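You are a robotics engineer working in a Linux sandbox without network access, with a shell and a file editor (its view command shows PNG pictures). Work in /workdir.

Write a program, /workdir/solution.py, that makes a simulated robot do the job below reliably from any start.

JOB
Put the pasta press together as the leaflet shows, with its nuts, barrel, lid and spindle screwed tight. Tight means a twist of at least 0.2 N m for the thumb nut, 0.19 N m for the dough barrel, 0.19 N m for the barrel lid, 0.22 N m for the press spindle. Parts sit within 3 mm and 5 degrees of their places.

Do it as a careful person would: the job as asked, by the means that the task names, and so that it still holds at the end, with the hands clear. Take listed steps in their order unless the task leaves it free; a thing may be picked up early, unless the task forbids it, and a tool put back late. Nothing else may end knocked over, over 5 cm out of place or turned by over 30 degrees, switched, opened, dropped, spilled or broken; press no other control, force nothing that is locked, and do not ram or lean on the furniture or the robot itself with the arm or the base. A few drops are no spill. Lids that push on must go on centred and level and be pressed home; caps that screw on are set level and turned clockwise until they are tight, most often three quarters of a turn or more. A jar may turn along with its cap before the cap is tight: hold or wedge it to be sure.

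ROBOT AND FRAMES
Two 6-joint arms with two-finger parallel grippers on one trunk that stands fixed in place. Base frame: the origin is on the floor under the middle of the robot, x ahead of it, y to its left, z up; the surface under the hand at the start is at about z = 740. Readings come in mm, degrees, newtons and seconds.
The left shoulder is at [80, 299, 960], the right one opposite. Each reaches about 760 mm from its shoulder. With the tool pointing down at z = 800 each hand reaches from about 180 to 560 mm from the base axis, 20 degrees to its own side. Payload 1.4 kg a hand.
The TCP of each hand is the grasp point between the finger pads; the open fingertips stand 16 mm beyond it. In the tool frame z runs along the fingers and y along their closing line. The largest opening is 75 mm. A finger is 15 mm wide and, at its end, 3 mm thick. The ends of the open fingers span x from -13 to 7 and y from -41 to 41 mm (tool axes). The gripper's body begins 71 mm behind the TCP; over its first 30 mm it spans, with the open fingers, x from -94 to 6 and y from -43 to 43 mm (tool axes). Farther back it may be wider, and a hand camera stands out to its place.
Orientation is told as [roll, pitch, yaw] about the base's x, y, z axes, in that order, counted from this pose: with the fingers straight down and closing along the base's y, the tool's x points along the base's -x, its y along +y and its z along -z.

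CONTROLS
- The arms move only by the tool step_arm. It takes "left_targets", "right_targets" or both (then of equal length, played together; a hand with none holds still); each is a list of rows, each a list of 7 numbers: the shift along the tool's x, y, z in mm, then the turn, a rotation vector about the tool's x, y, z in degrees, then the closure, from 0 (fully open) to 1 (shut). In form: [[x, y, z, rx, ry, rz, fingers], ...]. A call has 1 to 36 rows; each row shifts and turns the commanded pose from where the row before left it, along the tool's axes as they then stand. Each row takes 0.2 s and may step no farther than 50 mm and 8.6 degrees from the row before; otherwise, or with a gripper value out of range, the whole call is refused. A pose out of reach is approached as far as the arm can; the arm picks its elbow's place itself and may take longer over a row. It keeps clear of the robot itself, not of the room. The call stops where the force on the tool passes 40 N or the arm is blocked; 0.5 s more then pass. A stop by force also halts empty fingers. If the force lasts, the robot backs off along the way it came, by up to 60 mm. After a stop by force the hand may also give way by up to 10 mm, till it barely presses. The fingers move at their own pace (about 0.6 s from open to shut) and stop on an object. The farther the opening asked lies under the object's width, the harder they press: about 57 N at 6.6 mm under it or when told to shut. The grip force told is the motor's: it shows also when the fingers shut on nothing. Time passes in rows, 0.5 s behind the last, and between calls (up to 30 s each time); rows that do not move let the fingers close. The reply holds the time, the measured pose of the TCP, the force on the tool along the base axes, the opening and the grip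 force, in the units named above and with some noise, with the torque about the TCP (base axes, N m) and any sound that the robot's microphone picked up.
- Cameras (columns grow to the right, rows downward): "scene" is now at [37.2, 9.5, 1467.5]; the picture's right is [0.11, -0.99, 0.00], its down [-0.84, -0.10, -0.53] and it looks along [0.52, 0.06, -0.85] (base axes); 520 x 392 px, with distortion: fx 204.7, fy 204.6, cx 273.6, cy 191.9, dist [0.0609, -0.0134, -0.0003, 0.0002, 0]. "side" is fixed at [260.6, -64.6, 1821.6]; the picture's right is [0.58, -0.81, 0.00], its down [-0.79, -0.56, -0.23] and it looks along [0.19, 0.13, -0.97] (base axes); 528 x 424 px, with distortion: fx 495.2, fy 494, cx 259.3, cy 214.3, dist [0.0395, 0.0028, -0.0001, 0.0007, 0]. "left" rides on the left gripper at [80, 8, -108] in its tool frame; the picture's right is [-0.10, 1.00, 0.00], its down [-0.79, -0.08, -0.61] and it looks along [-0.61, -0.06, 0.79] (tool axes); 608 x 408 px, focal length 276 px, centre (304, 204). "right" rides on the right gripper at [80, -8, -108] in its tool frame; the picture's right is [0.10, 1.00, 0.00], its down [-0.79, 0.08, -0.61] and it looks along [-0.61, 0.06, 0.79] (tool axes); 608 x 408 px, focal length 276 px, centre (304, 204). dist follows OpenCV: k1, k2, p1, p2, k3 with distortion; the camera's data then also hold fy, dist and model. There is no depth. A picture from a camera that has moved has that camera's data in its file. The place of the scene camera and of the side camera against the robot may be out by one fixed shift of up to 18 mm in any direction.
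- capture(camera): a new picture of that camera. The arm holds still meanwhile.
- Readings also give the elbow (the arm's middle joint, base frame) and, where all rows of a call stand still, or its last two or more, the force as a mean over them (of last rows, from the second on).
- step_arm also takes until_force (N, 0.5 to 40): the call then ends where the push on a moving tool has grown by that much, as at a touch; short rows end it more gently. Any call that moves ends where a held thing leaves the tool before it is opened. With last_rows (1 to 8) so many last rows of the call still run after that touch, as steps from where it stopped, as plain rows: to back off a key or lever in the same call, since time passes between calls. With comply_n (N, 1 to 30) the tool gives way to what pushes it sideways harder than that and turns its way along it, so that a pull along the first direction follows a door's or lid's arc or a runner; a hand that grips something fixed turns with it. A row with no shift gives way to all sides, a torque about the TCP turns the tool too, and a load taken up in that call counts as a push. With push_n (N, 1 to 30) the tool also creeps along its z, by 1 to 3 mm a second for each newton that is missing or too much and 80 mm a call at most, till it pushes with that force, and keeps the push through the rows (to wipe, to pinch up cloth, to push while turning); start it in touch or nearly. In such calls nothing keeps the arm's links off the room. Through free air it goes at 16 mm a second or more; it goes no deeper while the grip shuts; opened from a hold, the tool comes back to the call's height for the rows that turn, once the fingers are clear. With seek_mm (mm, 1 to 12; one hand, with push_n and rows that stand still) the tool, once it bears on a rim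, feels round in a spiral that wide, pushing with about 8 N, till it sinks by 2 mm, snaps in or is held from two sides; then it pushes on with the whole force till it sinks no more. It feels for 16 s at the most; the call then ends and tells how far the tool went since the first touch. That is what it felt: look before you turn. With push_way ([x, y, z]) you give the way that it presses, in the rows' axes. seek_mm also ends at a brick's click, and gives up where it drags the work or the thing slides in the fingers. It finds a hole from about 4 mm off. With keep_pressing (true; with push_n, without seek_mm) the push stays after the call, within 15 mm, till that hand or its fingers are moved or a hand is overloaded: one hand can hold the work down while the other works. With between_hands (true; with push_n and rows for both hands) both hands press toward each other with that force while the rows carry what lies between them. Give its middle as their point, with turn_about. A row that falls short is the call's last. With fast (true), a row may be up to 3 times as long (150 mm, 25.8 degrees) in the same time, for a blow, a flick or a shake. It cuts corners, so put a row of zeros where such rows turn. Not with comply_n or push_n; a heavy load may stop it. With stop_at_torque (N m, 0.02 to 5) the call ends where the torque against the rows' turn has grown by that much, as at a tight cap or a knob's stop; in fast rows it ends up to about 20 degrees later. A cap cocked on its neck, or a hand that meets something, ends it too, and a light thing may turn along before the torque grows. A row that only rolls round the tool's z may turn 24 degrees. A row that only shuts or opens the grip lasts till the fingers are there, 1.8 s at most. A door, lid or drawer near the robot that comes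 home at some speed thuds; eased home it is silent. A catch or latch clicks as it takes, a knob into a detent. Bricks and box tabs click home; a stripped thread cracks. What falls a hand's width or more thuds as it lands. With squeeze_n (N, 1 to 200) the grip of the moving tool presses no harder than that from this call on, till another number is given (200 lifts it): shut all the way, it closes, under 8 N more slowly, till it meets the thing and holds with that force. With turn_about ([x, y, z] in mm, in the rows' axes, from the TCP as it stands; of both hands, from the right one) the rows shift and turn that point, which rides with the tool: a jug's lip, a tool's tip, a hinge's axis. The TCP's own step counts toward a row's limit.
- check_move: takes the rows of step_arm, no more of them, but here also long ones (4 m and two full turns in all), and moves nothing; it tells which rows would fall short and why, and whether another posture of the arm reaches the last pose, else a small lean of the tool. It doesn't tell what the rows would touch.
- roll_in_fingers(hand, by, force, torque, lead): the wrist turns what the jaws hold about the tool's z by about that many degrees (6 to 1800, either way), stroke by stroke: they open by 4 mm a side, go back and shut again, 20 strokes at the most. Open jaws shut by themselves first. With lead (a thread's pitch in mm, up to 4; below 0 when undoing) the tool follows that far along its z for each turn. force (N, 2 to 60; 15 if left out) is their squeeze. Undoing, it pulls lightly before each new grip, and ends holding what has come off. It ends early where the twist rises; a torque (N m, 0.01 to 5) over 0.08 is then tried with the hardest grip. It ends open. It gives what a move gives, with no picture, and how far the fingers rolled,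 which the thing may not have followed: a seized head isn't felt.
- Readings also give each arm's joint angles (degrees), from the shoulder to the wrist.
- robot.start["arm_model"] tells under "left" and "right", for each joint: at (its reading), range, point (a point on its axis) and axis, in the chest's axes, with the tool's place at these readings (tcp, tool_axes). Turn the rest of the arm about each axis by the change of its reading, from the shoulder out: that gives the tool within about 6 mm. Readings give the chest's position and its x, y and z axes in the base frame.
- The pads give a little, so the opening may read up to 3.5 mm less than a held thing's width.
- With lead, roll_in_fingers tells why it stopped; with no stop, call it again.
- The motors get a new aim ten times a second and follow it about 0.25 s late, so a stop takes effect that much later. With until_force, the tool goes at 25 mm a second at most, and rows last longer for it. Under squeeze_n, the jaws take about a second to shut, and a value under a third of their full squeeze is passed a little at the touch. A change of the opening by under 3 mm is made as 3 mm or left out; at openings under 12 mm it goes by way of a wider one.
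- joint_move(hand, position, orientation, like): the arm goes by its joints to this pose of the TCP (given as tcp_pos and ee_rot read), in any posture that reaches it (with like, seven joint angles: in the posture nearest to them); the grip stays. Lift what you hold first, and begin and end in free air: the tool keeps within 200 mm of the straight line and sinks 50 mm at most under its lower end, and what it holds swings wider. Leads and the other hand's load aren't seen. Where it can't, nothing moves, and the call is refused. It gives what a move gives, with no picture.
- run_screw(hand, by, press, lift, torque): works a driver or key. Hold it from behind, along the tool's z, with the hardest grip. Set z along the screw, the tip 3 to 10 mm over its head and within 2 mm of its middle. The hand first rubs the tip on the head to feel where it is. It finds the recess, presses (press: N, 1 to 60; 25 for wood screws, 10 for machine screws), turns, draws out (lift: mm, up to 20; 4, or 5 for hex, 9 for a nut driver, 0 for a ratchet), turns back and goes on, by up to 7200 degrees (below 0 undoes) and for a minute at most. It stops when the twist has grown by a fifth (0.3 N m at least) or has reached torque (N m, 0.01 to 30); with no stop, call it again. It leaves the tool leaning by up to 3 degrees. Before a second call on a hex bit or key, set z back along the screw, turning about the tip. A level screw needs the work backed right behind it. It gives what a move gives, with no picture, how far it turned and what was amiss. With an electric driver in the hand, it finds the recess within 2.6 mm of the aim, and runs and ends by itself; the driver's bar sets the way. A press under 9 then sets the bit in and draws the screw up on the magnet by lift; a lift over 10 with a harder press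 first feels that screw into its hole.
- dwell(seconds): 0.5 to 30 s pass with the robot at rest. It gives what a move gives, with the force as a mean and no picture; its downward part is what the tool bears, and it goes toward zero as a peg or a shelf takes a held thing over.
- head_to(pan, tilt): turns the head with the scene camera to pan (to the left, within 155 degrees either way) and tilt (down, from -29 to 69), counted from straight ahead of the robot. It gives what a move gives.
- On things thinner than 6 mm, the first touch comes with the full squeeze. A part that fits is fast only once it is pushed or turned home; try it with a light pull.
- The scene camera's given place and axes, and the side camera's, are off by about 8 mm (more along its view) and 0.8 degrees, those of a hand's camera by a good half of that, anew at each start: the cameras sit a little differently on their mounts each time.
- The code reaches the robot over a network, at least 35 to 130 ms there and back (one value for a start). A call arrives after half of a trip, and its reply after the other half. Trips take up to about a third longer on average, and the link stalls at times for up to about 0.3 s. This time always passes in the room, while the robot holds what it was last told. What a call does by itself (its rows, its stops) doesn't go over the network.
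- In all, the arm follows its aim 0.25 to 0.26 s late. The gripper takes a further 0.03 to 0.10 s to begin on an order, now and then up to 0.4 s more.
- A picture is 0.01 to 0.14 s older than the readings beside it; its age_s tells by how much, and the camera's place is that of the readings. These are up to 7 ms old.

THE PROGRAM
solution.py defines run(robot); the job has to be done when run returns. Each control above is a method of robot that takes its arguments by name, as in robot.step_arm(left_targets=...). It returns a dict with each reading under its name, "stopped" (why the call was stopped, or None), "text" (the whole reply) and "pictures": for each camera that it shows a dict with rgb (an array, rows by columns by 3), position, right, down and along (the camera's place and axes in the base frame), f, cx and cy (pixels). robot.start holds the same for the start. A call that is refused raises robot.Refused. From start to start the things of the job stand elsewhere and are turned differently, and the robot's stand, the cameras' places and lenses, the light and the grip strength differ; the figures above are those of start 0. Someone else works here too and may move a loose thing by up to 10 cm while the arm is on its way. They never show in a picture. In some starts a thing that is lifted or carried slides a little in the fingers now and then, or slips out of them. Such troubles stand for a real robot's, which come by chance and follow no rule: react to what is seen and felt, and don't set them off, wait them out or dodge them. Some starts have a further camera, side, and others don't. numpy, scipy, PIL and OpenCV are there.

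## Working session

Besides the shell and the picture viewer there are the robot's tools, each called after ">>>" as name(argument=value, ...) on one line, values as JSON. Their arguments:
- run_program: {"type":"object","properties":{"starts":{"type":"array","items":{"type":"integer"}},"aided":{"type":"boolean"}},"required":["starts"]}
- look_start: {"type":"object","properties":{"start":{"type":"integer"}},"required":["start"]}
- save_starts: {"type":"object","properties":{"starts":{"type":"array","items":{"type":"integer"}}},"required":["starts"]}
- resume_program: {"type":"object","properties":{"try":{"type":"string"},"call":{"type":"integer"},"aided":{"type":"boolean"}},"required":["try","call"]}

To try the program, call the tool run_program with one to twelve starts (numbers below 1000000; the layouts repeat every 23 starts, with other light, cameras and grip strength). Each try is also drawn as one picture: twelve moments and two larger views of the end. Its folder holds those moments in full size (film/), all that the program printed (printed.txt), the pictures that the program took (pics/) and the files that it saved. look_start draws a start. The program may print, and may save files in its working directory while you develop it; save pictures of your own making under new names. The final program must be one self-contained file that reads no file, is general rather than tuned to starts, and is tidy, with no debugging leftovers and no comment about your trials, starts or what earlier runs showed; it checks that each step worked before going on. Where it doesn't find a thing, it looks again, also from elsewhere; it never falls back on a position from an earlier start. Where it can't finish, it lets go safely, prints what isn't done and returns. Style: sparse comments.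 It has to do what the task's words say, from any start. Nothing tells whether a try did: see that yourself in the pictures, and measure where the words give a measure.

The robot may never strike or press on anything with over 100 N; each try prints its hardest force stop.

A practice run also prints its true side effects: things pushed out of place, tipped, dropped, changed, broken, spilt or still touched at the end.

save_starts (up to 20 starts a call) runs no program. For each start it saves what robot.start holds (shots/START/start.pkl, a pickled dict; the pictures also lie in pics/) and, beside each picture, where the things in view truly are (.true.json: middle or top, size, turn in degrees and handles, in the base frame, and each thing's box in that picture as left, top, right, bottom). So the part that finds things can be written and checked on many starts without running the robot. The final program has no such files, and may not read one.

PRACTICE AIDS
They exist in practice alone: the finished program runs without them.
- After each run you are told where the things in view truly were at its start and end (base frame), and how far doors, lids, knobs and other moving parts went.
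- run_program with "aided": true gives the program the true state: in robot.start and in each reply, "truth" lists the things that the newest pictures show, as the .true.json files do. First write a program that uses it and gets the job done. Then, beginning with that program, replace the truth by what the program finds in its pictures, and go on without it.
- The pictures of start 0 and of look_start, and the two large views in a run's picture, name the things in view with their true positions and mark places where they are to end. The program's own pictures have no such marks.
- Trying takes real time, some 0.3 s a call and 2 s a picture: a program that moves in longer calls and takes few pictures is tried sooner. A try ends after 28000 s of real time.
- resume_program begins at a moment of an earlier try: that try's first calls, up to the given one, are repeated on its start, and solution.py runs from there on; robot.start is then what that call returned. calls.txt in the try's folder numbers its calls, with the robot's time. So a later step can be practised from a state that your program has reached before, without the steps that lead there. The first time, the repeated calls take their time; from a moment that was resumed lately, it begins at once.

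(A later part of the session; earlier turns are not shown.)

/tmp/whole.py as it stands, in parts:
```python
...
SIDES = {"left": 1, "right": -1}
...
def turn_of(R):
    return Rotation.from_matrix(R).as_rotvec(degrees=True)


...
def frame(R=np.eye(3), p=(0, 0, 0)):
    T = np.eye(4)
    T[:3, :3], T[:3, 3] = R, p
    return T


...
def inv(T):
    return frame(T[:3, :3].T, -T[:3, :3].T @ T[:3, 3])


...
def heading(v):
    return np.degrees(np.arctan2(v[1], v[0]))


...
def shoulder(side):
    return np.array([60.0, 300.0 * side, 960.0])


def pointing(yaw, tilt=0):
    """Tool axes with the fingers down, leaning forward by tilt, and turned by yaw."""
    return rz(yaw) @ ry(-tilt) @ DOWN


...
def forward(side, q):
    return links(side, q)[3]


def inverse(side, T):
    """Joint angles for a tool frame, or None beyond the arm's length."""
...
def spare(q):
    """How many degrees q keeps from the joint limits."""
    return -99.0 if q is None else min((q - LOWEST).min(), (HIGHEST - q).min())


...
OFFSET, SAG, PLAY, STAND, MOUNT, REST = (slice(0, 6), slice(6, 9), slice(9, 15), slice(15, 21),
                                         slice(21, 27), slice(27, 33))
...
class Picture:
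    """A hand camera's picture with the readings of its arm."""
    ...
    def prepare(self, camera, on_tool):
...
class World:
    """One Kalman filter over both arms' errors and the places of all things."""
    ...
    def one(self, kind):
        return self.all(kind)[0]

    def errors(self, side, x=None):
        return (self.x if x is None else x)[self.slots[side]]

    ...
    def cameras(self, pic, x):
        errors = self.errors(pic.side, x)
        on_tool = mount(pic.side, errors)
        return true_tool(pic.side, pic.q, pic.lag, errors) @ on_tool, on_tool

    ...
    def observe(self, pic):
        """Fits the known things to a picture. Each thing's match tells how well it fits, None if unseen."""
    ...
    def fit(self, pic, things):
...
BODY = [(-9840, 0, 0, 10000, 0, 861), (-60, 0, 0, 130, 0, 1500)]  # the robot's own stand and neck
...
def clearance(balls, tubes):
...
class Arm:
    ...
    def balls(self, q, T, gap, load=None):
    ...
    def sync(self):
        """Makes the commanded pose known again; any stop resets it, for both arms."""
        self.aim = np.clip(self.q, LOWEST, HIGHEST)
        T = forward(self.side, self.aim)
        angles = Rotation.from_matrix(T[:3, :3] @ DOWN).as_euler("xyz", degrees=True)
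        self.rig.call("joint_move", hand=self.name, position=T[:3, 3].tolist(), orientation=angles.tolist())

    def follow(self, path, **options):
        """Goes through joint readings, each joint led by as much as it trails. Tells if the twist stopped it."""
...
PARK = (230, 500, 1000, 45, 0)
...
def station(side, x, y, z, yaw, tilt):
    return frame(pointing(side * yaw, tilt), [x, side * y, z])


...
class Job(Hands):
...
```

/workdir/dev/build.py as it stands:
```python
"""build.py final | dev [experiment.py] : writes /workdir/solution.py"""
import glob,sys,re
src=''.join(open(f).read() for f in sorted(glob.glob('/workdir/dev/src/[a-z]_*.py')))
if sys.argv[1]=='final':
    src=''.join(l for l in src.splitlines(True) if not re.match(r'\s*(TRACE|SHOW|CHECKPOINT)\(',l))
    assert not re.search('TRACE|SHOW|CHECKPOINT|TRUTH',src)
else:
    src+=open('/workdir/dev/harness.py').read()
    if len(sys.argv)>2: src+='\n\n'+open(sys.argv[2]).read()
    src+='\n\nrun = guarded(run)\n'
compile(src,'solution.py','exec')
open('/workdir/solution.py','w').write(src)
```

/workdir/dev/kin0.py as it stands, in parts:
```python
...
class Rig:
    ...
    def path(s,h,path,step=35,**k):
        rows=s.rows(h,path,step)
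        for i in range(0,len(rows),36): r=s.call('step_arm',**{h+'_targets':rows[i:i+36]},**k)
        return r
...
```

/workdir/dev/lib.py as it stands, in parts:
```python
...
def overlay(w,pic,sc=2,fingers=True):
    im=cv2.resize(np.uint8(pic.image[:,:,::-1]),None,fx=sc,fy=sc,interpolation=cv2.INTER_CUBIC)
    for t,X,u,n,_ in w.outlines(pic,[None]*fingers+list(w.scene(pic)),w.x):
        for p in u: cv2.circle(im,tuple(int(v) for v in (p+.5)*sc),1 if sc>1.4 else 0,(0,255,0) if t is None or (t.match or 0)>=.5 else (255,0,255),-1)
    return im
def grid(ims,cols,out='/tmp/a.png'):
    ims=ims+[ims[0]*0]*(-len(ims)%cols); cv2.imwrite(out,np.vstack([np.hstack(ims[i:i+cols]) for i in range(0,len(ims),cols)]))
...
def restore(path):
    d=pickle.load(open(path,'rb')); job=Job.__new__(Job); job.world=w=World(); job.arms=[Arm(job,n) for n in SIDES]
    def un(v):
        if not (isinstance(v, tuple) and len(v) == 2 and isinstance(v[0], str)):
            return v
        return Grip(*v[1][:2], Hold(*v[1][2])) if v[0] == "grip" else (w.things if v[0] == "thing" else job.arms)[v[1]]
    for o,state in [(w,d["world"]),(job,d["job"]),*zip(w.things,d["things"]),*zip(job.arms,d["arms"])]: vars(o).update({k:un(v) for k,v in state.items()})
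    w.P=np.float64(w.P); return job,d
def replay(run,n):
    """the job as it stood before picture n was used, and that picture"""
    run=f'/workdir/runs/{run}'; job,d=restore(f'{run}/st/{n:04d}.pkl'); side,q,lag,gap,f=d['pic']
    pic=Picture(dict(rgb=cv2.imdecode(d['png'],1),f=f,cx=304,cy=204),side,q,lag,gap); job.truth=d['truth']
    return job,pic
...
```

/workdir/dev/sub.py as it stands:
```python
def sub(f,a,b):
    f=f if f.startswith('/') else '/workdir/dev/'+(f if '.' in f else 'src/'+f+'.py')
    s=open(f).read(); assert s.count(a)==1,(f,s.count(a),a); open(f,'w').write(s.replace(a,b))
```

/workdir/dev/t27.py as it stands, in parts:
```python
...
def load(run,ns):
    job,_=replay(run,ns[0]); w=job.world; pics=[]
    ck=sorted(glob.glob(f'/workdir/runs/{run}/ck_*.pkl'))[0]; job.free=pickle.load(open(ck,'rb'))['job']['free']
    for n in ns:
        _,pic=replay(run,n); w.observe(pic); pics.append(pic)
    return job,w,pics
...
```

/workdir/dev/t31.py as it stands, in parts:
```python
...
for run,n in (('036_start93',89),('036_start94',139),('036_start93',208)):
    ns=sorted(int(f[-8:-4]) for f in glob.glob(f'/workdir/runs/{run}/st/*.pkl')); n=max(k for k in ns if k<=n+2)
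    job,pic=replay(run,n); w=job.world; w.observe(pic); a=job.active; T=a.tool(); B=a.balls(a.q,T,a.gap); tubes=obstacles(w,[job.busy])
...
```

View /tmp/a.png

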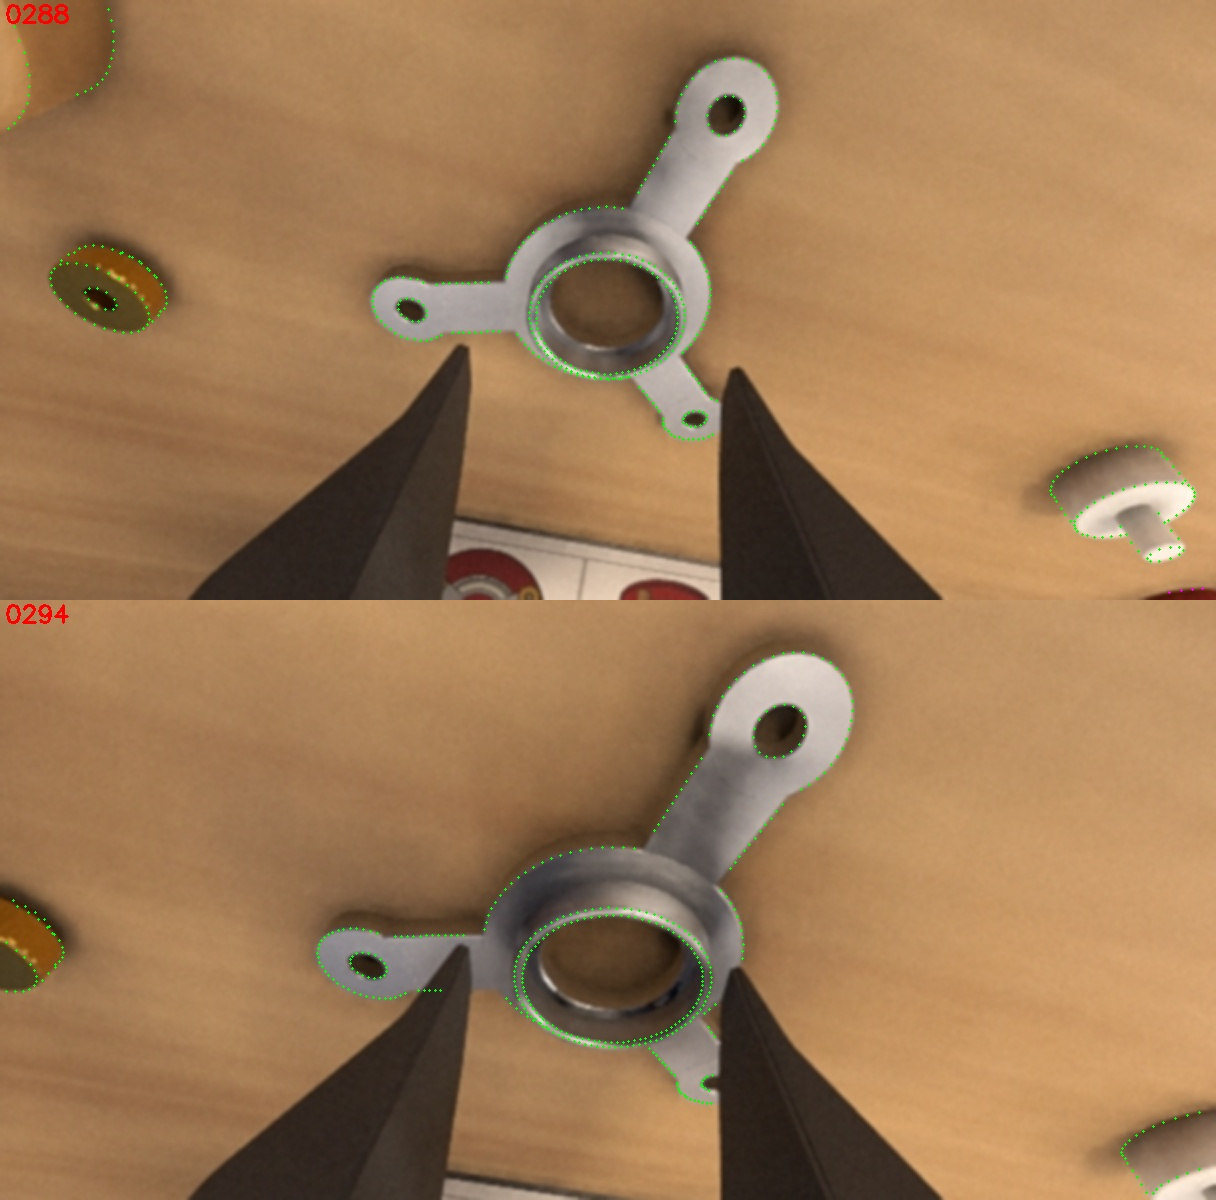

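```bash
cd /workdir/dev; cat > t34.py <<'EOF'
from lib import *
import os
for s in range(104,116):
    run=f'037_start{s}'; fs=sorted(glob.glob(f'/workdir/runs/{run}/st/*.pkl'))
    out=[]
    for f in (fs[0],fs[len(fs)//3],fs[-1]):
        job,d=restore(f); w=job.world
        out.append(' '.join(str(w.errors(side)[MOUNT][:3].round(1)) for side in (1,-1)))
    print(s,' | '.join(out))
ims=[]
for n in (288,294,320,345):
    job,pic=replay('037_start104',n); w=job.world
    x,P,m=w.fit(pic,[None]) if pic.prepare(*w.cameras(pic,w.x)) is None else 0
    print(n,pic.gap,m,x[w.slots[-1]][MOUNT],np.sqrt(w.P.diagonal()[w.slots[-1]][MOUNT]))
    w.observe(pic); ims.append(overlay(w,pic,3)[350:900,300:1500])
grid(ims[:2],1)
EOF
python t34.py; grep -E "held|take " ../runs/037_start104/out.txt | cut -c1-200 | head -30
```

```text
104 [-3.8  2.3  3. ] [-5.7 -3.7  1.1] | [-3.9  2.5  2.8] [-5.  -3.9  2.2] | [-3.9  2.6  2.8] [-4.6 -3.6  3.9]
105 [-1.8 -0.5 -7.5] [-1.6  4.7  3.5] | [-1.7 -0.4 -7.6] [-1.2  4.9  3.4] | [-1.9 -0.2 -7.6] [-0.9  5.1  3.4]
106 [0.5 1.3 1.8] [-0.5  0.7 -3.1] | [0.2 1.5 1.6] [-0.7  1.  -3.3] | [-0.   1.6  1.7] [-0.6  1.  -3.3]
107 [-3.5 -2.4 -0.2] [1.  4.3 4.5] | [-3.6 -2.1 -0.3] [1.3 4.8 4.1] | [-3.6 -2.  -0.3] [1.2 4.8 4.2]
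108 [-0.3  3.7  3.2] [ 0.6 -2.3  2. ] | [-0.6  4.   3. ] [ 0.4 -2.   1.8] | [-0.6  4.   3.1] [ 0.7 -1.9  1.9]
109 [-0.1 -0.5 -9.7] [ -6.1  -2.2 -11.9] | [ 0.1 -0.4 -9.8] [ -5.4  -1.8 -12.3] | [-0.2 -0.4 -9.7] [ -5.3  -1.8 -12.2]
110 [1.1 2.3 3.5] [1.  3.3 5.7] | [0.9 2.5 3.2] [1.3 3.5 5.6] | [0.9 2.5 3.1] [1.4 3.6 5.6]
111 [-0.6  2.1 -4.3] [ 3.1 -3.4 -6.7] | [-0.9  2.2 -4.4] [ 3.4 -3.  -7.1] | [-0.7  2.1 -4.4] [ 3.5 -3.  -7. ]
112 [ 1.1  0.2 -8.1] [4.3 2.3 3.2] | [ 0.8  0.5 -8.3] [4.5 2.5 3. ] | [ 0.9  0.3 -8.1] [4.6 2.7 3.1]
113 [ 7.9 -1.6  1.6] [-1.9 -1.9 -1.9] | [ 7.6 -1.4  1.4] [-1.6 -1.6 -2.3] | [ 7.3 -1.4  1.4] [-1.5 -1.5 -2.2]
114 [-2.9  4.1 -4.9] [ 0.8 -1.5  9.8] | [-2.8  4.3 -5.1] [ 1.3 -1.3  9.7] | [-3.1  4.3 -5. ] [ 1.4 -1.1  9.7]
115 [ 4.7 -0.5 -3.4] [-1.8 -2.5 -3.2] | [ 4.5 -0.2 -3.7] [-1.4 -2.2 -3.4] | [ 4.3 -0.2 -3.6] [-1.4 -2.2 -3.4]
288 61.1 {None: 0.1439632350562984} [-4.86 -3.9   2.25 -0.28  1.43 -0.93] [0.22 0.1  0.13 0.04 0.07 0.06]
294 61.1 {None: 0.16064187400361413} [-4.88 -3.85  2.29 -0.25  1.44 -0.94] [0.22 0.1  0.13 0.04 0.07 0.06]
320 61.1 {None: 0.15068209069406885} [-4.91 -3.89  2.91 -0.23  1.51 -0.96] [0.18 0.09 0.1  0.03 0.06 0.05]
345 61.1 {None: 0.13549410176073384} [-4.94 -3.85  3.17 -0.2   1.54 -0.98] [0.16 0.08 0.09 0.03 0.06 0.05]
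220s #125 take dish pinch at [  9.27 -38.15  22.96] lean [-0.09 -0.3  -3.77]
223s #128 held 1.0 [  7.88 -41.28  44.86] [-0.85  2.04 -0.29] 3.4 truth (557,232 z42-70 yaw123 tilt1)
227s #130 held 1.0 [  7.88 -41.21  45.15] [-0.94  2.07  0.28] 3.4 truth (299,36 z33-65 yaw73 tilt2)
228s #132 held 0.99 [  7.87 -41.18  45.26] [-1.03  2.06  0.36] 3.4 truth (298,36 z20-52 yaw73 tilt2)
239s #140 held 0.99 [  7.99 -41.06  45.6 ] [-1.26  2.22  0.56] 3.4 truth (299,39 z18-51 yaw71 tilt3)
247s #148 held 0.99 [  7.94 -41.    45.93] [-1.5   2.09  0.6 ] 3.4 truth (299,34 z22-53 yaw71 tilt3)
323s #189 take leg pinch at [-0.39  0.19  7.06] lean [ 0.05 -0.32  0.04]
327s #192 held 0.85 [ 8.07 -3.63 53.85] [-0.69  1.7   0.14] 20.0 truth (441,-468 z35-95 yaw-128 tilt2)
332s #194 held 0.9 [ 8.13 -3.63 53.65] [-0.57  1.37  0.15] 20.0 truth (292,112 z118-179 yaw-45 tilt1)
334s #196 held 0.91 [ 8.22 -3.67 53.41] [-0.64  1.23  0.14] 20.0 truth (299,107 z100-160 yaw-45 tilt1)
335s #198 held 0.91 [ 8.28 -3.67 53.35] [-0.61  1.26  0.12] 20.0 truth (301,107 z98-159 yaw-45 tilt1)
369s #222 take leg pinch at [-0.04 -0.27  7.2 ] lean [-0.01  0.71  0.48]
371s #225 held 0.92 [28.34 -3.47 45.36] [-0.92  0.05  0.8 ] 20.0 truth (300,104 z14-74 yaw-45 tilt0) (638,-80 z33-94 yaw-90 tilt1)
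376s #227 held 0.91 [28.24 -3.61 45.26] [-0.93 -0.53  0.67] 20.0 truth (300,104 z14-74 yaw-45 tilt0) (342,-1 z115-176 yaw-65 tilt1)
378s #229 held 0.89 [28.18 -3.65 45.2 ] [-0.93 -0.69  0.64] 20.0 truth (300,104 z14-74 yaw-45 tilt0) (343,0 z104-165 yaw-65 tilt1)
382s #234 held 0.88 [28.18 -3.7  45.19] [-0.89 -0.8   0.58] 20.0 truth (300,104 z14-74 yaw-45 tilt0) (342,3 z101-162 yaw-64 tilt1)
422s #258 take leg pinch at [-0.34  0.84  7.83] lean [ 0.01 -0.35  0.82]
425s #261 held 0.88 [33.62  0.19 41.72] [-0.22 -0.17  0.22] 20.8 truth (300,104 z14-74 yaw-45 tilt0) (660,89 z34-94 yaw-102 tilt0) (343,-2 z14-74 yaw-65 tilt0)
431s #263 held 0.93 [33.68  0.1  41.68] [-0.24  0.17  0.21] 20.8 truth (300,104 z14-74 yaw-45 tilt0) (230,12 z116-177 yaw-165 tilt1) (343,-2 z14-74 yaw-65 tilt0)
432s #265 held 0.93 [33.77  0.08 41.59] [-0.25  0.45  0.23] 20.8 truth (300,104 z14-74 yaw-45 tilt0) (228,14 z102-163 yaw-166 tilt1) (343,-2 z14-74 yaw-65 tilt0)
438s #272 held 0.94 [33.79  0.05 41.6 ] [-0.25  0.83  0.24] 20.8 truth (300,104 z14-74 yaw-45 tilt0) (231,15 z100-160 yaw-164 tilt1) (343,-2 z14-74 yaw-65 tilt0)
476s #294 take plate pinch at [-0.24 -0.34  7.79] lean [-0.2  -0.03  0.01]
522s #322 take plate pinch at [-1.28  0.15  6.39] lean [-0.05  0.41  0.17]
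568s #349 take plate pinch at [-0.21  0.06  6.93] lean [ 0.43  0.52 -0.02]
609s #373 take plate pinch at [-0.95  0.76  5.89] lean [-0.03  0.42 -0.3 ]
660s #404 take plate pinch at [0.68 0.18 5.76] lean [ 0.14 -0.7  -0.38]
714s #434 take plate pinch at [-0.04 -0.34  6.58] lean [ 0.18 -0.18  0.16]
760s #460 take plate pinch at [ 0.11 -0.08  6.67] lean [ 0.1   0.18 -0.03]
811s #489 take plate pinch at [-0.56  0.59  7.33] lean [ 0.21 -0.08  0.  ]
856s #517 take plate pinch at [-0.77 -0.54  5.74] lean [0.21 0.54 0.29]
```

View /tmp/a.png

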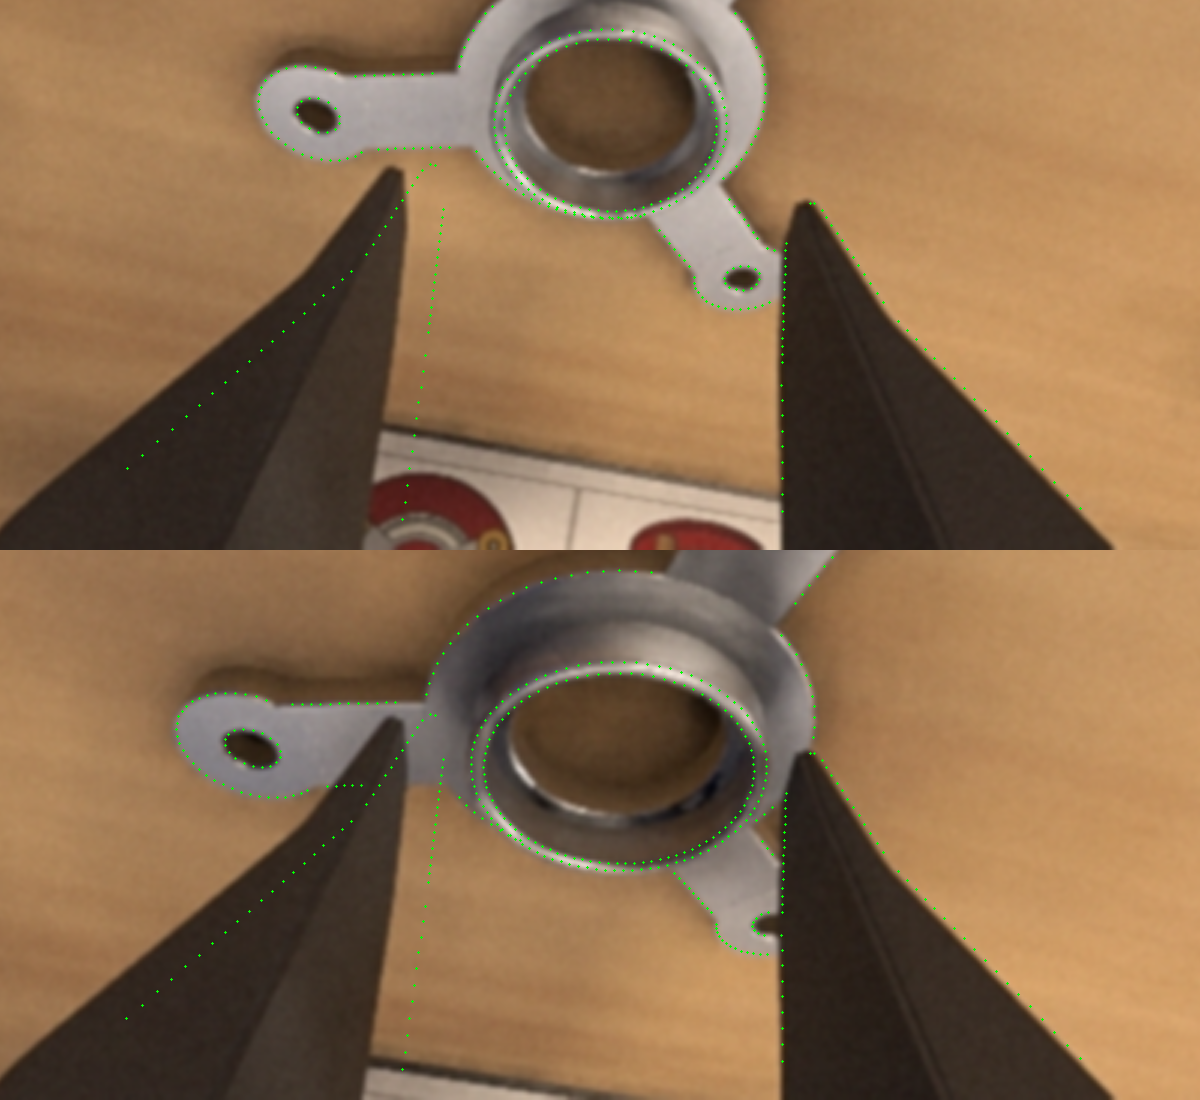

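```bash
cd /workdir/dev; ls ../runs/037_start104/pics | head -8; cat ../runs/037_start104/pics/$(ls ../runs/037_start104/pics | grep json | sed -n 8p); cat t6.py; ls ../runs | sed 's/_.*//' | uniq -c | tail -12
```

```text
000_left.json
000_left.png
000_right.json
000_right.png
000_scene.json
000_scene.png
000_side.json
000_side.png
{"position": [410.9, 285.5, 1047.3], "right": [0.0913, 0.995, 0.041], "down": [0.4001, -0.0745, 0.9135], "along": [0.9119, -0.067, -0.4049], "f": 275.5, "cx": 304.0, "cy": 204.0, "age_s": 0.04}from lib import *
for s in map(int,sys.argv[1:]):
    pics,truth=load_old(f'../runs/008_start{s}'); pics=[p for p in pics if p.gap>70]; w=World(); t0=time.time(); TR.clear()
    calibrate(w,pics)
    est=[(t.kind,w.pose(t)) for t in w.things if t.known]
    A=np.array([[T[:2,3],min((xy for k2,xy,_ in truth if k2==k),key=lambda p:norm(p-T[:2,3]))] for k,T in est])
    good=norm(A[:,0]-A[:,1],axis=1)<25; m=A[good].mean(0); a,b=A[good,0]-m[0],A[good,1]-m[1]; th=np.degrees(np.arctan2((a[:,0]*b[:,1]-a[:,1]*b[:,0]).sum(),(a*b).sum()))
    al=lambda p:(np.asarray(p)-m[0])@rz(th)[:2,:2].T+m[1]; err=norm(al(A[:,0])-A[:,1],axis=1)
    ye={k:round(wrap(heading(T[:,0])+th-[y for k2,_,y in truth if k2==k][0],SHAPES[k].period),1) for k,T in est if SHAPES[k].period}
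    print(s,'t',round(time.time()-t0),'missing',[t.kind for t in w.things if not t.known],'gauge',m[1]-m[0],round(th,2),'err',err.max().round(1),[(k,e.round(1)) for (k,_),e in zip(est,err) if e>1.5],{k:float(v) for k,v in ye.items()})
    continue
    for t in TR:
        if t[0]=='candidate':
            hit=[i for i,(k,xy,_) in enumerate(truth) if k==t[1] and norm(al(t[3])-xy)<12]
            if hit: tp[t[1],hit[0]]=max(tp.get((t[1],hit[0]),0),t[2])
            else:
                near=min(truth,key=lambda u:norm(al(t[3])-u[1])); key=t[1]+'@'+(near[0] if norm(al(t[3])-near[1])<45 else str(t[3].round())); fp[key]=max(fp.get(key,0),t[2])
    print('    low true',[(k[0],float(v)) for k,v in sorted(tp.items(),key=lambda kv:kv[1])[:4]],'high false',[(k,float(v)) for k,v in sorted(fp.items(),key=lambda kv:-kv[1])[:4]])
      1 026
      1 027
      1 028
      1 029
      1 030
      1 031
     12 032
     12 033
     12 034
     12 035
     12 036
     12 037
```

```bash
cd /workdir/dev; cat > e.py <<'EOF'
from sub import sub
sub('d_finding', '''def calibrate(world, pics):''', '''def find_mount(world, pics):
    """Tries a camera at several distances from its fingers, and keeps the place that fits them best."""
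    def fitted(pic, depth):
        world.x[world.slots[pic.side][MOUNT][2]] = depth
        pic.prepare(*world.cameras(pic, world.x))
        x, _, matches = world.fit(pic, [None])
        return matches[None], x

    world.x = min((fitted(*pair) for pair in product(pics, range(-24, 25, 4))), key=best_first)[1]


def calibrate(world, pics):''')
sub('d_finding', '''    base = world.one("base")
    for pic in pics:
        world.observe(pic)
    spots''', '''    base = world.one("base")
    for side in SIDES.values():
        find_mount(world, [pic for pic in pics if pic.side == side][:4])
    for pic in pics:
        world.observe(pic)
    spots''')
sub('a_geometry', '4, 4, 4, .35, .35, .35,', '4, 4, 6, .35, .35, .35,')
EOF
python e.py; cat > t35.py <<'EOF'
from lib import *
import json,os
for run in sorted(glob.glob('/workdir/runs/03[2-7]_*')):
    out=[]
    for h,side in SIDES.items():
        fs=sorted(glob.glob(f'{run}/pics/*_{h}.png'))[1:11]; pics=[]
        for f in fs:
            j=json.load(open(f[:-3]+'json')); pics.append(Picture(dict(j,rgb=cv2.imread(f)[:,:,::-1]),side,inverse(side,station(side,*PARK)),np.zeros(6),74.95))
        if len(pics)<8: continue
        res=[]
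        for new in (0,1):
            w=World()
            if new: find_mount(w,pics[:4])
            ms=[]
            for p in pics:
                w.observe(p); ms.append(w.fit(p,[None])[2][None])
            res.append((w.errors(side)[MOUNT][:3],np.mean(ms)))
        out.append(f'{res[1][0].round(1)} {res[1][1]:.2f}'+(f' WAS {res[0][0].round(1)} {res[0][1]:.2f}' if norm(res[0][0]-res[1][0])>1 else ''))
    print(os.path.basename(run),*out,sep='  ')
EOF
time python t35.py
```

```text
032_start0  [-4.  -2.   1.6] 0.98  [3.5 3.3 1.6] 0.99
032_start10  [ 2.  -2.4 -5.6] 0.99  [-1.7  1.7 -2.3] 0.99
032_start12  [ 1.7 -1.1  2.6] 0.98  [ 9.9 -2.   8.7] 0.99
032_start13  [ 3.6 -1.1 -1. ] 0.99  [-0.3  3.7 -8.5] 0.98
032_start15  [-4.2  3.9  5.6] 0.97  [-1.  -0.2  2.1] 0.99
032_start2  [ 3.5  1.3 -7.2] 0.98  [-6.1 -2.9 -0.2] 0.99
032_start21  [-1.1  5.2  4. ] 0.99  [-3.1 -1.6 -6. ] 0.99
032_start24  [-3.3 -1.2 -0.7] 0.99  [2.3 3.  4.4] 0.99
032_start3  [-1.1  0.8  3.8] 0.98  [ 0.3  4.6 -9.1] 0.98
032_start4  [-0.1  1.5  4.5] 0.98  [-1.4  4.3 -7. ] 0.98
032_start5  [ 3.6  2.3 -4.7] 0.97  [-4.5 -0.9  3.1] 0.99
032_start7  [ 3.   5.3 -2.9] 0.97  [4.5 3.5 4.4] 0.99
033_start0  [-3.9 -2.   1.7] 0.97  [3.6 3.3 1.6] 0.99
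033_start10  [ 1.9 -2.4 -5.6] 0.98  [-1.7  1.7 -2.3] 0.99
033_start12  [ 1.7 -1.2  2.6] 0.98  [ 9.9 -2.   8.7] 0.99
033_start15  [-4.3  3.9  5.6] 0.97  [-1.  -0.2  2.1] 0.99
033_start19  [ 1.7 -7.8 -1.7] 0.98  [-0.1 -1.1 -2.9] 0.99
033_start2  [ 3.5  1.3 -7.2] 0.98  [-6.  -2.9 -0.2] 0.98
033_start21  [-1.1  5.2  4. ] 0.99  [-3.1 -1.6 -6. ] 0.99
033_start22  [ -4.6  -4.4 -10.2] 0.99  [ 0.4  1.1 -7.4] 0.99
033_start3  [-1.   0.8  3.8] 0.98  [ 0.3  4.6 -9.1] 0.99
033_start5  [ 3.7  2.3 -4.7] 0.96  [-4.5 -0.9  3.1] 0.99
033_start7  [ 3.   5.3 -2.9] 0.98  [4.5 3.5 4.4] 0.99
033_start8  [3.1 0.  1.4] 0.96  [ 0.2 -1.   6.1] 0.98
034_start0  [-3.9 -2.   1.6] 0.97  [3.6 3.3 1.6] 0.99
034_start10  [ 1.9 -2.4 -5.6] 0.99  [-1.7  1.7 -2.3] 0.98
034_start12  [ 1.7 -1.1  2.6] 0.98  [ 9.9 -2.   8.7] 0.99
034_start15  [-4.3  3.9  5.6] 0.97  [-1.  -0.2  2.1] 0.99
034_start19  [ 1.7 -7.8 -1.7] 0.98  [-0.1 -1.1 -2.9] 1.00
034_start2  [ 3.5  1.3 -7.2] 0.98  [-6.1 -2.8 -0.2] 0.99
034_start21  [-1.1  5.2  4. ] 0.99  [-3.1 -1.6 -6. ] 0.99
034_start22  [ -4.5  -4.3 -10.2] 0.99  [ 0.4  1.1 -7.4] 0.99
034_start3  [-1.   0.8  3.8] 0.98  [ 0.3  4.6 -9.1] 0.98
034_start5  [ 3.7  2.3 -4.7] 0.97  [-4.4 -0.9  3.1] 0.98
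034_start7  [ 3.   5.3 -2.9] 0.97  [4.5 3.5 4.5] 0.99
034_start8  [ 3.  -0.   1.4] 0.97  [ 0.3 -1.   6.1] 0.99
035_start47  [ 0.7 -1.7  0.9] 0.97  [ 2.1  1.6 -4.3] 1.00
035_start50  [-0.5 -1.4  5.7] 0.97  [ 3.7 -0.9  1.5] 0.98
035_start52  [ 2.2  5.2 -3.8] 0.98  [-2.2  2.7  4.2] 0.99
035_start54  [-0.2  3.5 -6. ] 0.98  [  1.8  -0.4 -12.1] 1.00
035_start55  [-3.8 -2.4  4.5] 0.97  [ 1.5 -4.  -0.2] 0.98
035_start57  [-0.4  0.6 -3.6] 0.99  [-0.8 -2.   2.4] 0.99
035_start59  [ 1.7 -0.1  6. ] 0.97  [ 1.7  1.9 -1.1] 0.99
035_start60  [-3.6 -2.6  1.9] 0.98  [-1.6  0.1 -5.1] 0.99
035_start62  [ 2.1 -2.8 -4. ] 0.99  [-0.8 -0.1  0.8] 0.99
035_start63  [-4.8  0.4 -9.4] 0.99  [-0.6 -3.4  2.3] 0.99
035_start64  [-0.1  3.8  6.1] 0.97  [ 1.8 -1.2 -3.1] 0.97
035_start66  [  5.5  -3.8 -12.1] 0.98  [  3.4  -0.9 -12.1] 0.99
036_start100  [ 2.2 -0.8  4.5] 0.98  [-0.9  2.  -2.1] 0.99
036_start101  [ 1.   0.1 -1. ] 0.97  [-1.3 -3.   4.9] 0.98
036_start102  [ 1.6  0.4 -5.3] 0.99  [-1.8  0.9 -7.7] 0.99
036_start103  [-1.  -0.8 -1.6] 0.99  [-1.   1.3 -9.3] 0.99
036_start92  [  3.8  -2.9 -10.6] 0.98  [-2.9 -0.8  0.5] 0.99
036_start93  [ -4.5   3.3 -11.7] 0.98  [ 2.6 -2.  -6.5] 0.99
036_start94  [ 2.2 -5.   6.9] 0.98  [ 1.6 -0.7 -3.6] 0.99
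036_start95  [3.4 2.  0.2] 0.98  [ 1.  -3.5 -3.8] 0.99
036_start96  [ 2.5 -0.  -2.5] 0.98  [ 2.1 -1.  -1.7] 0.99
036_start97  [ 2.2 -2.6 -4.8] 0.98  [-2.9 -3.1 12.7] 0.99
036_start98  [-3.9 -5.  -5.3] 0.98  [-1.5 -6.3  3.8] 0.98
036_start99  [-3.5  0.1  6.5] 0.99  [-1.1  0.6  0.1] 0.99
037_start104  [-3.9  2.2  2.9] 0.98  [ 1.6 -4.3 12.9] 0.97 WAS [-4.2 -3.3 -6.5] 0.53
037_start105  [-1.8 -0.5 -7.2] 0.98  [-1.3  4.6  3.8] 0.98
037_start106  [0.7 1.3 2.1] 0.98  [-0.7  0.7 -2.8] 0.99
037_start107  [-3.6 -2.3 -0.3] 0.98  [0.8 4.2 4.4] 0.98
037_start108  [-0.5  3.8  3.1] 0.98  [ 0.8 -2.4  1.9] 0.99
037_start109  [-0.1 -0.4 -9.6] 0.97  [ -5.6  -2.2 -11.9] 0.98
037_start110  [0.8 2.2 3.3] 0.97  [1.3 3.2 5.6] 0.98
037_start111  [-0.7  2.  -4.5] 0.99  [ 3.1 -3.2 -6.8] 0.99
037_start112  [ 1.2  0.4 -7.9] 0.98  [4.2 2.2 3.3] 1.00
037_start113  [ 7.4 -1.6  1.4] 0.97  [-1.6 -1.9 -2.1] 0.99
037_start114  [-2.9  4.1 -4.6] 0.98  [ 0.9 -1.5 10.1] 0.99
037_start115  [ 4.3 -0.6 -3.4] 0.99  [-1.5 -2.5 -3.2] 0.99
real	4m15.487s
user	7m4.705s
sys	0m5.095s
```

```bash
cd /workdir/dev; grep -l check_move exp/* | head; grep -h "send stopped" ../runs/03[4-7]_*/out.txt | grep -o "out of reach.*degrees" | sed 's/[0-9.]\+/N/g' | sort | uniq -c | sort -rn | head; grep -B6 -A12 "SETBACK" ../runs/037_start114/out.txt | cut -c1-260
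cat > exp/x41.py <<'EOF'
def run(robot):
    job = Job(robot)
    seed = int(os.getcwd().split("start")[-1])
    rng = np.random.default_rng(seed)
    arm = job.arms[seed % 2]
    for a in job.arms:
        a.sync()
        a.follow([inverse(a.side, station(a.side, *PARK))])
    arm.follow([inverse(arm.side, station(arm.side, 330, 150, 950, -20, 0))])
    arm.sync()
    out = []
    while len(out) < 500:
        p = np.array([rng.uniform(150, 330), arm.side * rng.uniform(-220, 420), rng.choice([rng.uniform(755, 830), rng.uniform(755, 1020)])])
        T = frame(pointing(heading(p - shoulder(arm.side)) + rng.uniform(-100, 100), rng.choice([0, 0, 10, 20, 30, 45, -20])), p)
        q = inverse(arm.side, T)
        if spare(q) < 2:
            continue
        room = clearance(arm.balls(q, T, 75), np.array(BODY))
        if not -25 < room < 60:
            continue
        D = inv(forward(arm.side, arm.aim)) @ T
        r = robot.check_move(**{arm.name + "_targets": [[*map(float, D[:3, 3]), *map(float, turn_of(D[:3, :3])), 0.0]]})
        out.append((arm.side, q, room, r["text"]))
        if len(out) < 6:
            print(round(room), r["text"][:300])
    pickle.dump(out, open("map.pkl", "wb"))
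EOF
python build.py dev exp/x41.py
```

```text
exp/x2.py
exp/x9.py
     24 out of reach, approached as far as the arm can: row N (row N: the arm would meet the robot's body; short by N mm and N degrees
     16 out of reach, approached as far as the arm can: row N (row N: the arm would meet the other arm; short by N mm and N degrees
800s #443 held 0.92 [ 8.16 -0.03 16.44] [ 0.01 -0.08 -0.01] 25.2 truth (678,27 z30-45 yaw6 tilt0) (272,-96 z82-96 yaw92 tilt0) (250,16 z82-96 yaw-149 tilt0)
806s #444 send stopped ["left hand out of reach, approached as far as the arm can: row 27 (row 27: the arm would meet the robot's body; short by 6.0 mm and 0.0 degrees)"] [1.1 1.3 3.2] [0.17 0.04 0.02]
808s #447 look base:0.87 dish:0.68 leg:0.87 leg:0.89 plate:0.82 nut:0.60 nut*:0.88
808s #447 held 0.88 [ 7.97 -0.07 16.96] [ 0.09 -0.22 -0.09] 25.2 truth (205,113 z27-42 yaw-94 tilt1) (272,-96 z82-96 yaw92 tilt0) (250,16 z82-96 yaw-149 tilt0)
810s #448 send stopped ["left hand out of reach, approached as far as the arm can: row 1 (row 1: the arm would meet the robot's body; short by 6.0 mm and 1.0 degrees)"] [-1.5 -0.4  2.2] [0.04 0.16 0.09]
811s #450 send stopped ["left hand out of reach, approached as far as the arm can: row 1 (row 1: the arm would meet the robot's body; short by 6.0 mm and 1.0 degrees)"] [2.9 0.6 1.3] [-0.03  0.08 -0.03]
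812s #451 SETBACK the left arm was stopped: out of reach
817s #454 look base:0.71 dish:0.89 leg:0.92 leg:0.95 plate:0.90 nut:0.70 nut*:0.89 die:0.91 barrel:0.93 lid:0.94
817s #454 held 0.89 [ 7.83 -0.04 17.01] [ 0.14 -0.18 -0.13] 25.2 truth (334,144 z25-39 yaw-35 tilt0) (272,-96 z82-96 yaw92 tilt0) (250,16 z82-96 yaw-149 tilt0)
819s #455 settle [ 1.98  1.04 -0.74 -0.23  0.3   0.71]
820s #456 set down [329.22 145.77 739.55] 0.94
824s #460 look base:0.81 dish:0.91 leg:0.92 leg:0.94 plate:0.64 nut:0.80 nut:0.92 die:0.96 barrel:0.91 lid:0.96
829s #462 look base:0.85 dish:0.94 leg:0.88 leg:0.84 leg:0.98 plate:0.88 nut:0.93 nut:0.81 nut:0.95 die:0.95 barrel:0.55 lid:0.98
834s #464 look base:0.92 dish:0.90 leg:0.76 leg:0.93 plate:0.78 nut:0.95 nut:0.90 die:0.86 barrel:0.83 lid:1.00
844s #467 look base:0.95 dish:0.89 leg:0.94 leg:0.84 plate:0.30 die:0.96 piston:0.96
844s #467 spots [(0.64, array([328., 146., 740.])), (0.64, array([328., 146., 740.]))] [(0.32, array([328., 148.])), (0.22, array([ 706., -148.])), (0.21, array([706., -22.])), (0.15, array([154., 250.]))]
850s #469 look base:0.82 dish:0.99 leg:0.97 plate:0.94 nut:0.83 nut:0.95 lid:0.95
853s #471 look base:0.90 dish:0.96 leg:0.97 nut:0.92 die:0.98 barrel:0.96 lid:0.96
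860s #473 look base:0.88 dish:0.99 leg:0.85 nut:0.90 die:0.96 lid:0.98
```

>>> run_program(starts=[104,105], aided=true)

```text
start 104: the program ran to its end; ended at 51 s after 506 calls; force stops 0; side effects: none; picture: runs/038_start104/film.png
truly, at the start (base frame, mm): pasta press base middle [407.0, 25.0, 787.0], turned 178.0 degrees; pasta dish middle [540.0, 246.0, 753.0], turned 117.0 degrees; three-armed plate middle [568.0, -215.0, 749.0], turned -159.0 degrees; wooden leg middle [442.0, -464.0, 770.0], turned -123.0 degrees; wooden leg middle [661.0, 90.0, 770.0], turned -102.0 degrees; wooden leg middle [637.0, -78.0, 770.0], turned -91.0 degrees; pasta die middle [476.0, 363.0, 749.0], turned -56.0 degrees; dough piston middle [581.0, 52.0, 761.0], turned 100.0 degrees; dough barrel middle [407.0, 208.0, 778.0], turned -10.0 degrees; barrel lid middle [674.0, 223.0, 751.0], turned 41.0 degrees; press spindle middle [415.0, -373.0, 767.0], turned -170.0 degrees; thumb nut middle [449.0, -223.0, 747.0], turned -92.0 degrees; thumb nut middle [441.0, -289.0, 747.0], turned -128.0 degrees; thumb nut middle [608.0, -354.0, 747.0], turned 142.0 degrees; spindle holder middle [525.0, -365.0, 755.0], turned -90.0 degrees
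truly, at the end (base frame, mm): pasta press base middle [407.0, 25.0, 787.0], turned 178.0 degrees; pasta dish middle [540.0, 246.0, 753.0], turned 117.0 degrees; three-armed plate middle [568.0, -215.0, 749.0], turned -159.0 degrees; wooden leg middle [442.0, -464.0, 770.0], turned -123.0 degrees; wooden leg middle [661.0, 90.0, 770.0], turned -102.0 degrees; wooden leg middle [637.0, -78.0, 770.0], turned -91.0 degrees; pasta die middle [476.0, 363.0, 749.0], turned -56.0 degrees; dough piston middle [581.0, 52.0, 761.0], turned 100.0 degrees; dough barrel middle [407.0, 208.0, 778.0], turned -10.0 degrees; barrel lid middle [674.0, 223.0, 751.0], turned 41.0 degrees; press spindle middle [415.0, -373.0, 767.0], turned -170.0 degrees; thumb nut middle [449.0, -223.0, 747.0], turned -92.0 degrees; thumb nut middle [441.0, -289.0, 747.0], turned -128.0 degrees; thumb nut middle [608.0, -354.0, 747.0], turned 142.0 degrees; spindle holder middle [525.0, -365.0, 755.0], turned -90.0 degrees; fine juice sieve middle [500.0, -685.0, 753.0], turned -90.0 degrees
37 every row is in reach
32 every row is in reach
24 every row is in reach
2 every row is in reach
-1 every row is in reach

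start 105: the program ran to its end; ended at 81 s after 506 calls; force stops 0; side effects: none; picture: runs/038_start105/film.png
truly, at the start (base frame, mm): pasta press base middle [508.0, 67.0, 787.0], turned -89.0 degrees; pasta dish middle [555.0, 233.0, 753.0], turned 9.0 degrees; three-armed plate middle [551.0, -122.0, 749.0], turned -78.0 degrees; wooden leg middle [458.0, -371.0, 770.0], turned 64.0 degrees; wooden leg middle [453.0, 208.0, 770.0], turned -103.0 degrees; wooden leg middle [344.0, -103.0, 770.0], turned -62.0 degrees; pasta die middle [393.0, 433.0, 749.0], turned 2.0 degrees; dough piston middle [360.0, 292.0, 761.0], turned 23.0 degrees; dough barrel middle [267.0, 145.0, 778.0], turned 19.0 degrees; barrel lid middle [644.0, 355.0, 751.0], turned 15.0 degrees; press spindle middle [409.0, -197.0, 767.0], turned -24.0 degrees; thumb nut middle [643.0, -284.0, 747.0], turned -13.0 degrees; thumb nut middle [333.0, 21.0, 747.0], turned -125.0 degrees; thumb nut middle [430.0, -103.0, 747.0], turned -87.0 degrees; spindle holder middle [525.0, -265.0, 755.0], turned -90.0 degrees; small reamer cone middle [565.0, -445.0, 760.0], turned -90.0 degrees
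truly, at the end (base frame, mm): pasta press base middle [508.0, 67.0, 787.0], turned -89.0 degrees; pasta dish middle [555.0, 233.0, 753.0], turned 9.0 degrees; three-armed plate middle [551.0, -122.0, 749.0], turned -78.0 degrees; wooden leg middle [458.0, -371.0, 770.0], turned 64.0 degrees; wooden leg middle [453.0, 208.0, 770.0], turned -103.0 degrees; wooden leg middle [344.0, -103.0, 770.0], turned -62.0 degrees; pasta die middle [393.0, 433.0, 749.0], turned 2.0 degrees; dough piston middle [360.0, 292.0, 761.0], turned 23.0 degrees; dough barrel middle [267.0, 145.0, 778.0], turned 19.0 degrees; barrel lid middle [644.0, 355.0, 751.0], turned 15.0 degrees; press spindle middle [409.0, -197.0, 767.0], turned -24.0 degrees; thumb nut middle [643.0, -284.0, 747.0], turned -13.0 degrees; thumb nut middle [333.0, 21.0, 747.0], turned -125.0 degrees; thumb nut middle [430.0, -103.0, 747.0], turned -87.0 degrees; spindle holder middle [525.0, -265.0, 755.0], turned -90.0 degrees; small reamer cone middle [565.0, -445.0, 760.0], turned -90.0 degrees
50 every row is in reach
13 every row is in reach
10 every row is in reach
25 every row is in reach
60 every row is in reach
```

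```bash
cd /workdir/dev; cat > t36.py <<'EOF'
from lib import *
import re,collections
D=sum((pickle.load(open(f'/workdir/runs/038_start{s}/map.pkl','rb')) for s in (104,105)),[])
print(collections.Counter(re.sub(r'[-0-9.]+','N',t)[:140] for *_,t in D).most_common())
rows=[]
for side,q,room,t in D:
    T=forward(side,q); bad="robot's body" in t
    rows.append((room,bad,side,T[:3,3]*[1,side,1],heading(-T[:,0])*side,round(np.degrees(np.arccos(-T[2,2]))),re.findall(r'short by ([0-9.]+)',t)))
for lo in range(-25,60,5): s=[r[1] for r in rows if lo<=r[0]<lo+5]; print(lo,len(s),sum(s))
for r in sorted(rows,key=lambda r:-r[0]):
    if r[1] and r[0]>0: print(round(r[0]),r[2],r[3].round(),round(r[4]),r[5],r[6])
EOF
python t36.py | head -90
```

```text
[('every row is in reach', 689), ("left hand would fall short: row N (row N: the arm would meet the robot's body; short by N mm and N degrees; no clear posture reaches the las", 162), ("right hand would fall short: row N (row N: the arm would meet the robot's body; short by N mm and N degrees; no clear posture reaches the la", 147), ("left hand would fall short: row N (row N: the arm would meet the robot's body; short by N mm and N degrees; another posture of the arm reach", 2)]/workdir/dev/t36.py:8: RuntimeWarning: invalid value encountered in arccos
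  rows.append((room,bad,side,T[:3,3]*[1,side,1],heading(-T[:,0])*side,round(np.degrees(np.arccos(-T[2,2]))),re.findall(r'short by ([0-9.]+)',t)))
Traceback (most recent call last):
  File "/workdir/dev/t36.py", line 8, in <module>
    rows.append((room,bad,side,T[:3,3]*[1,side,1],heading(-T[:,0])*side,round(np.degrees(np.arccos(-T[2,2]))),re.findall(r'short by ([0-9.]+)',t)))
                                                                        ~~~~~^^^^^^^^^^^^^^^^^^^^^^^^^^^^^^^^
ValueError: cannot convert float NaN to integer
```

```bash
cd /workdir/dev; sed -i 's/np.arccos(-T\[2,2\])/np.arccos(np.clip(-T[2,2],-1,1))/' t36.py; python t36.py | tail -n +2| head -90
```

```text
-25 58 58
-20 61 55
-15 71 51
-10 68 58
-5 59 31
0 60 26
5 60 14
10 70 5
15 73 5
20 88 2
25 62 3
30 57 2
35 42 0
40 47 0
45 43 0
50 34 0
55 47 1
60 -1 [151. 163. 938.] -44 20 ['8.0']
31 1 [199. 238. 820.] -2 0 ['14.0']
30 1 [185. 340. 896.] 3 0 ['38.0']
26 1 [164. 371. 903.] 130 0 ['35.0']
25 1 [205. 150. 883.] -24 45 ['3.0']
25 1 [228. 379. 828.] 20 20 ['76.0']
24 -1 [174. 235. 902.] -55 45 ['62.0']
20 1 [163. 265. 897.] 4 0 ['27.0']
20 -1 [173. 343. 898.] 109 10 ['28.0']
19 -1 [211. 264. 808.] -22 10 ['41.0']
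18 1 [200. 366. 815.] 27 0 ['49.0']
17 1 [167. 334. 895.] 84 10 ['33.0']
16 1 [234. -26. 792.] -139 20 ['6.0']
15 -1 [189. 282. 814.] 15 0 ['43.0']
14 1 [203. 352. 848.] 42 10 ['41.0']
11 -1 [222. 395. 779.] 121 30 ['19.0']
11 1 [228. -18. 797.] -142 20 ['9.0']
10 -1 [219.  66. 780.] -139 30 ['15.0']
9 1 [ 194. -104.  779.] -163 45 ['13.0']
9 -1 [258. -62. 785.] -142 10 ['14.0']
8 1 [238. 320. 775.] 101 0 ['7.0']
8 -1 [220. 229. 759.] -76 20 ['4.0']
8 1 [250.  13. 805.] -125 0 ['9.0']
8 -1 [ 220. -156.  769.] -160 30 ['23.0']
7 1 [ 236. -136.  820.] -138 0 ['9.0']
7 -1 [226. 307. 812.] 82 30 ['5.0']
7 1 [ 218. -115.  809.] -144 20 ['15.0']
6 -1 [222. 216. 864.] -4 45 ['16.0']
6 1 [ 244. -105.  789.] -105 0 ['6.0']
6 -1 [233. 386. 789.] 80 45 ['9.0']
5 1 [220. 213. 829.] 5 30 ['9.0']
5 -1 [222.  19. 791.] -71 0 ['5.0']
5 -1 [205. 343. 848.] 101 0 ['11.0']
4 -1 [203. 109. 799.] -134 45 ['13.0']
4 1 [237. -15. 776.] -134 20 ['15.0']
4 1 [211. 369. 797.] -61 0 ['17.0']
4 -1 [221. 209. 800.] -110 30 ['4.0']
4 -1 [224.  78. 799.] -72 10 ['7.0']
4 1 [208. 273. 809.] 53 0 ['11.0']
3 1 [307. -86. 827.] 35 45 ['15.0']
3 1 [184. 264. 826.] 24 0 ['5.0']
3 -1 [223. 384. 761.] 96 0 ['14.0']
3 1 [210. 383. 801.] 80 20 ['21.0']
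3 -1 [206. 102. 760.] -60 20 ['8.0']
3 1 [164. 297. 880.] 84 0 ['35.0']
2 -1 [225. 410. 783.] 109 10 ['23.0']
2 1 [221. 121. 770.] -95 45 ['10.0']
2 1 [169. 234. 832.] 4 0 ['19.0']
2 1 [194. 221. 842.] -42 0 ['6.0']
1 -1 [184. 167. 832.] 22 0 ['5.0']
1 -1 [230.  62. 759.] -131 30 ['19.0']
1 -1 [ 203. -114.  860.] -73 20 ['7.0']
1 1 [221.  44. 790.] -87 20 ['11.0']
1 1 [176. 402. 783.] -16 0 ['20.0']
1 -1 [ 218. -113.  824.] -97 0 ['9.0']
0 1 [150. 287. 879.] 55 20 ['47.0']
0 1 [193. 272. 770.] -1 0 ['8.0']
0 -1 [228.  26. 765.] -82 30 ['9.0']
```

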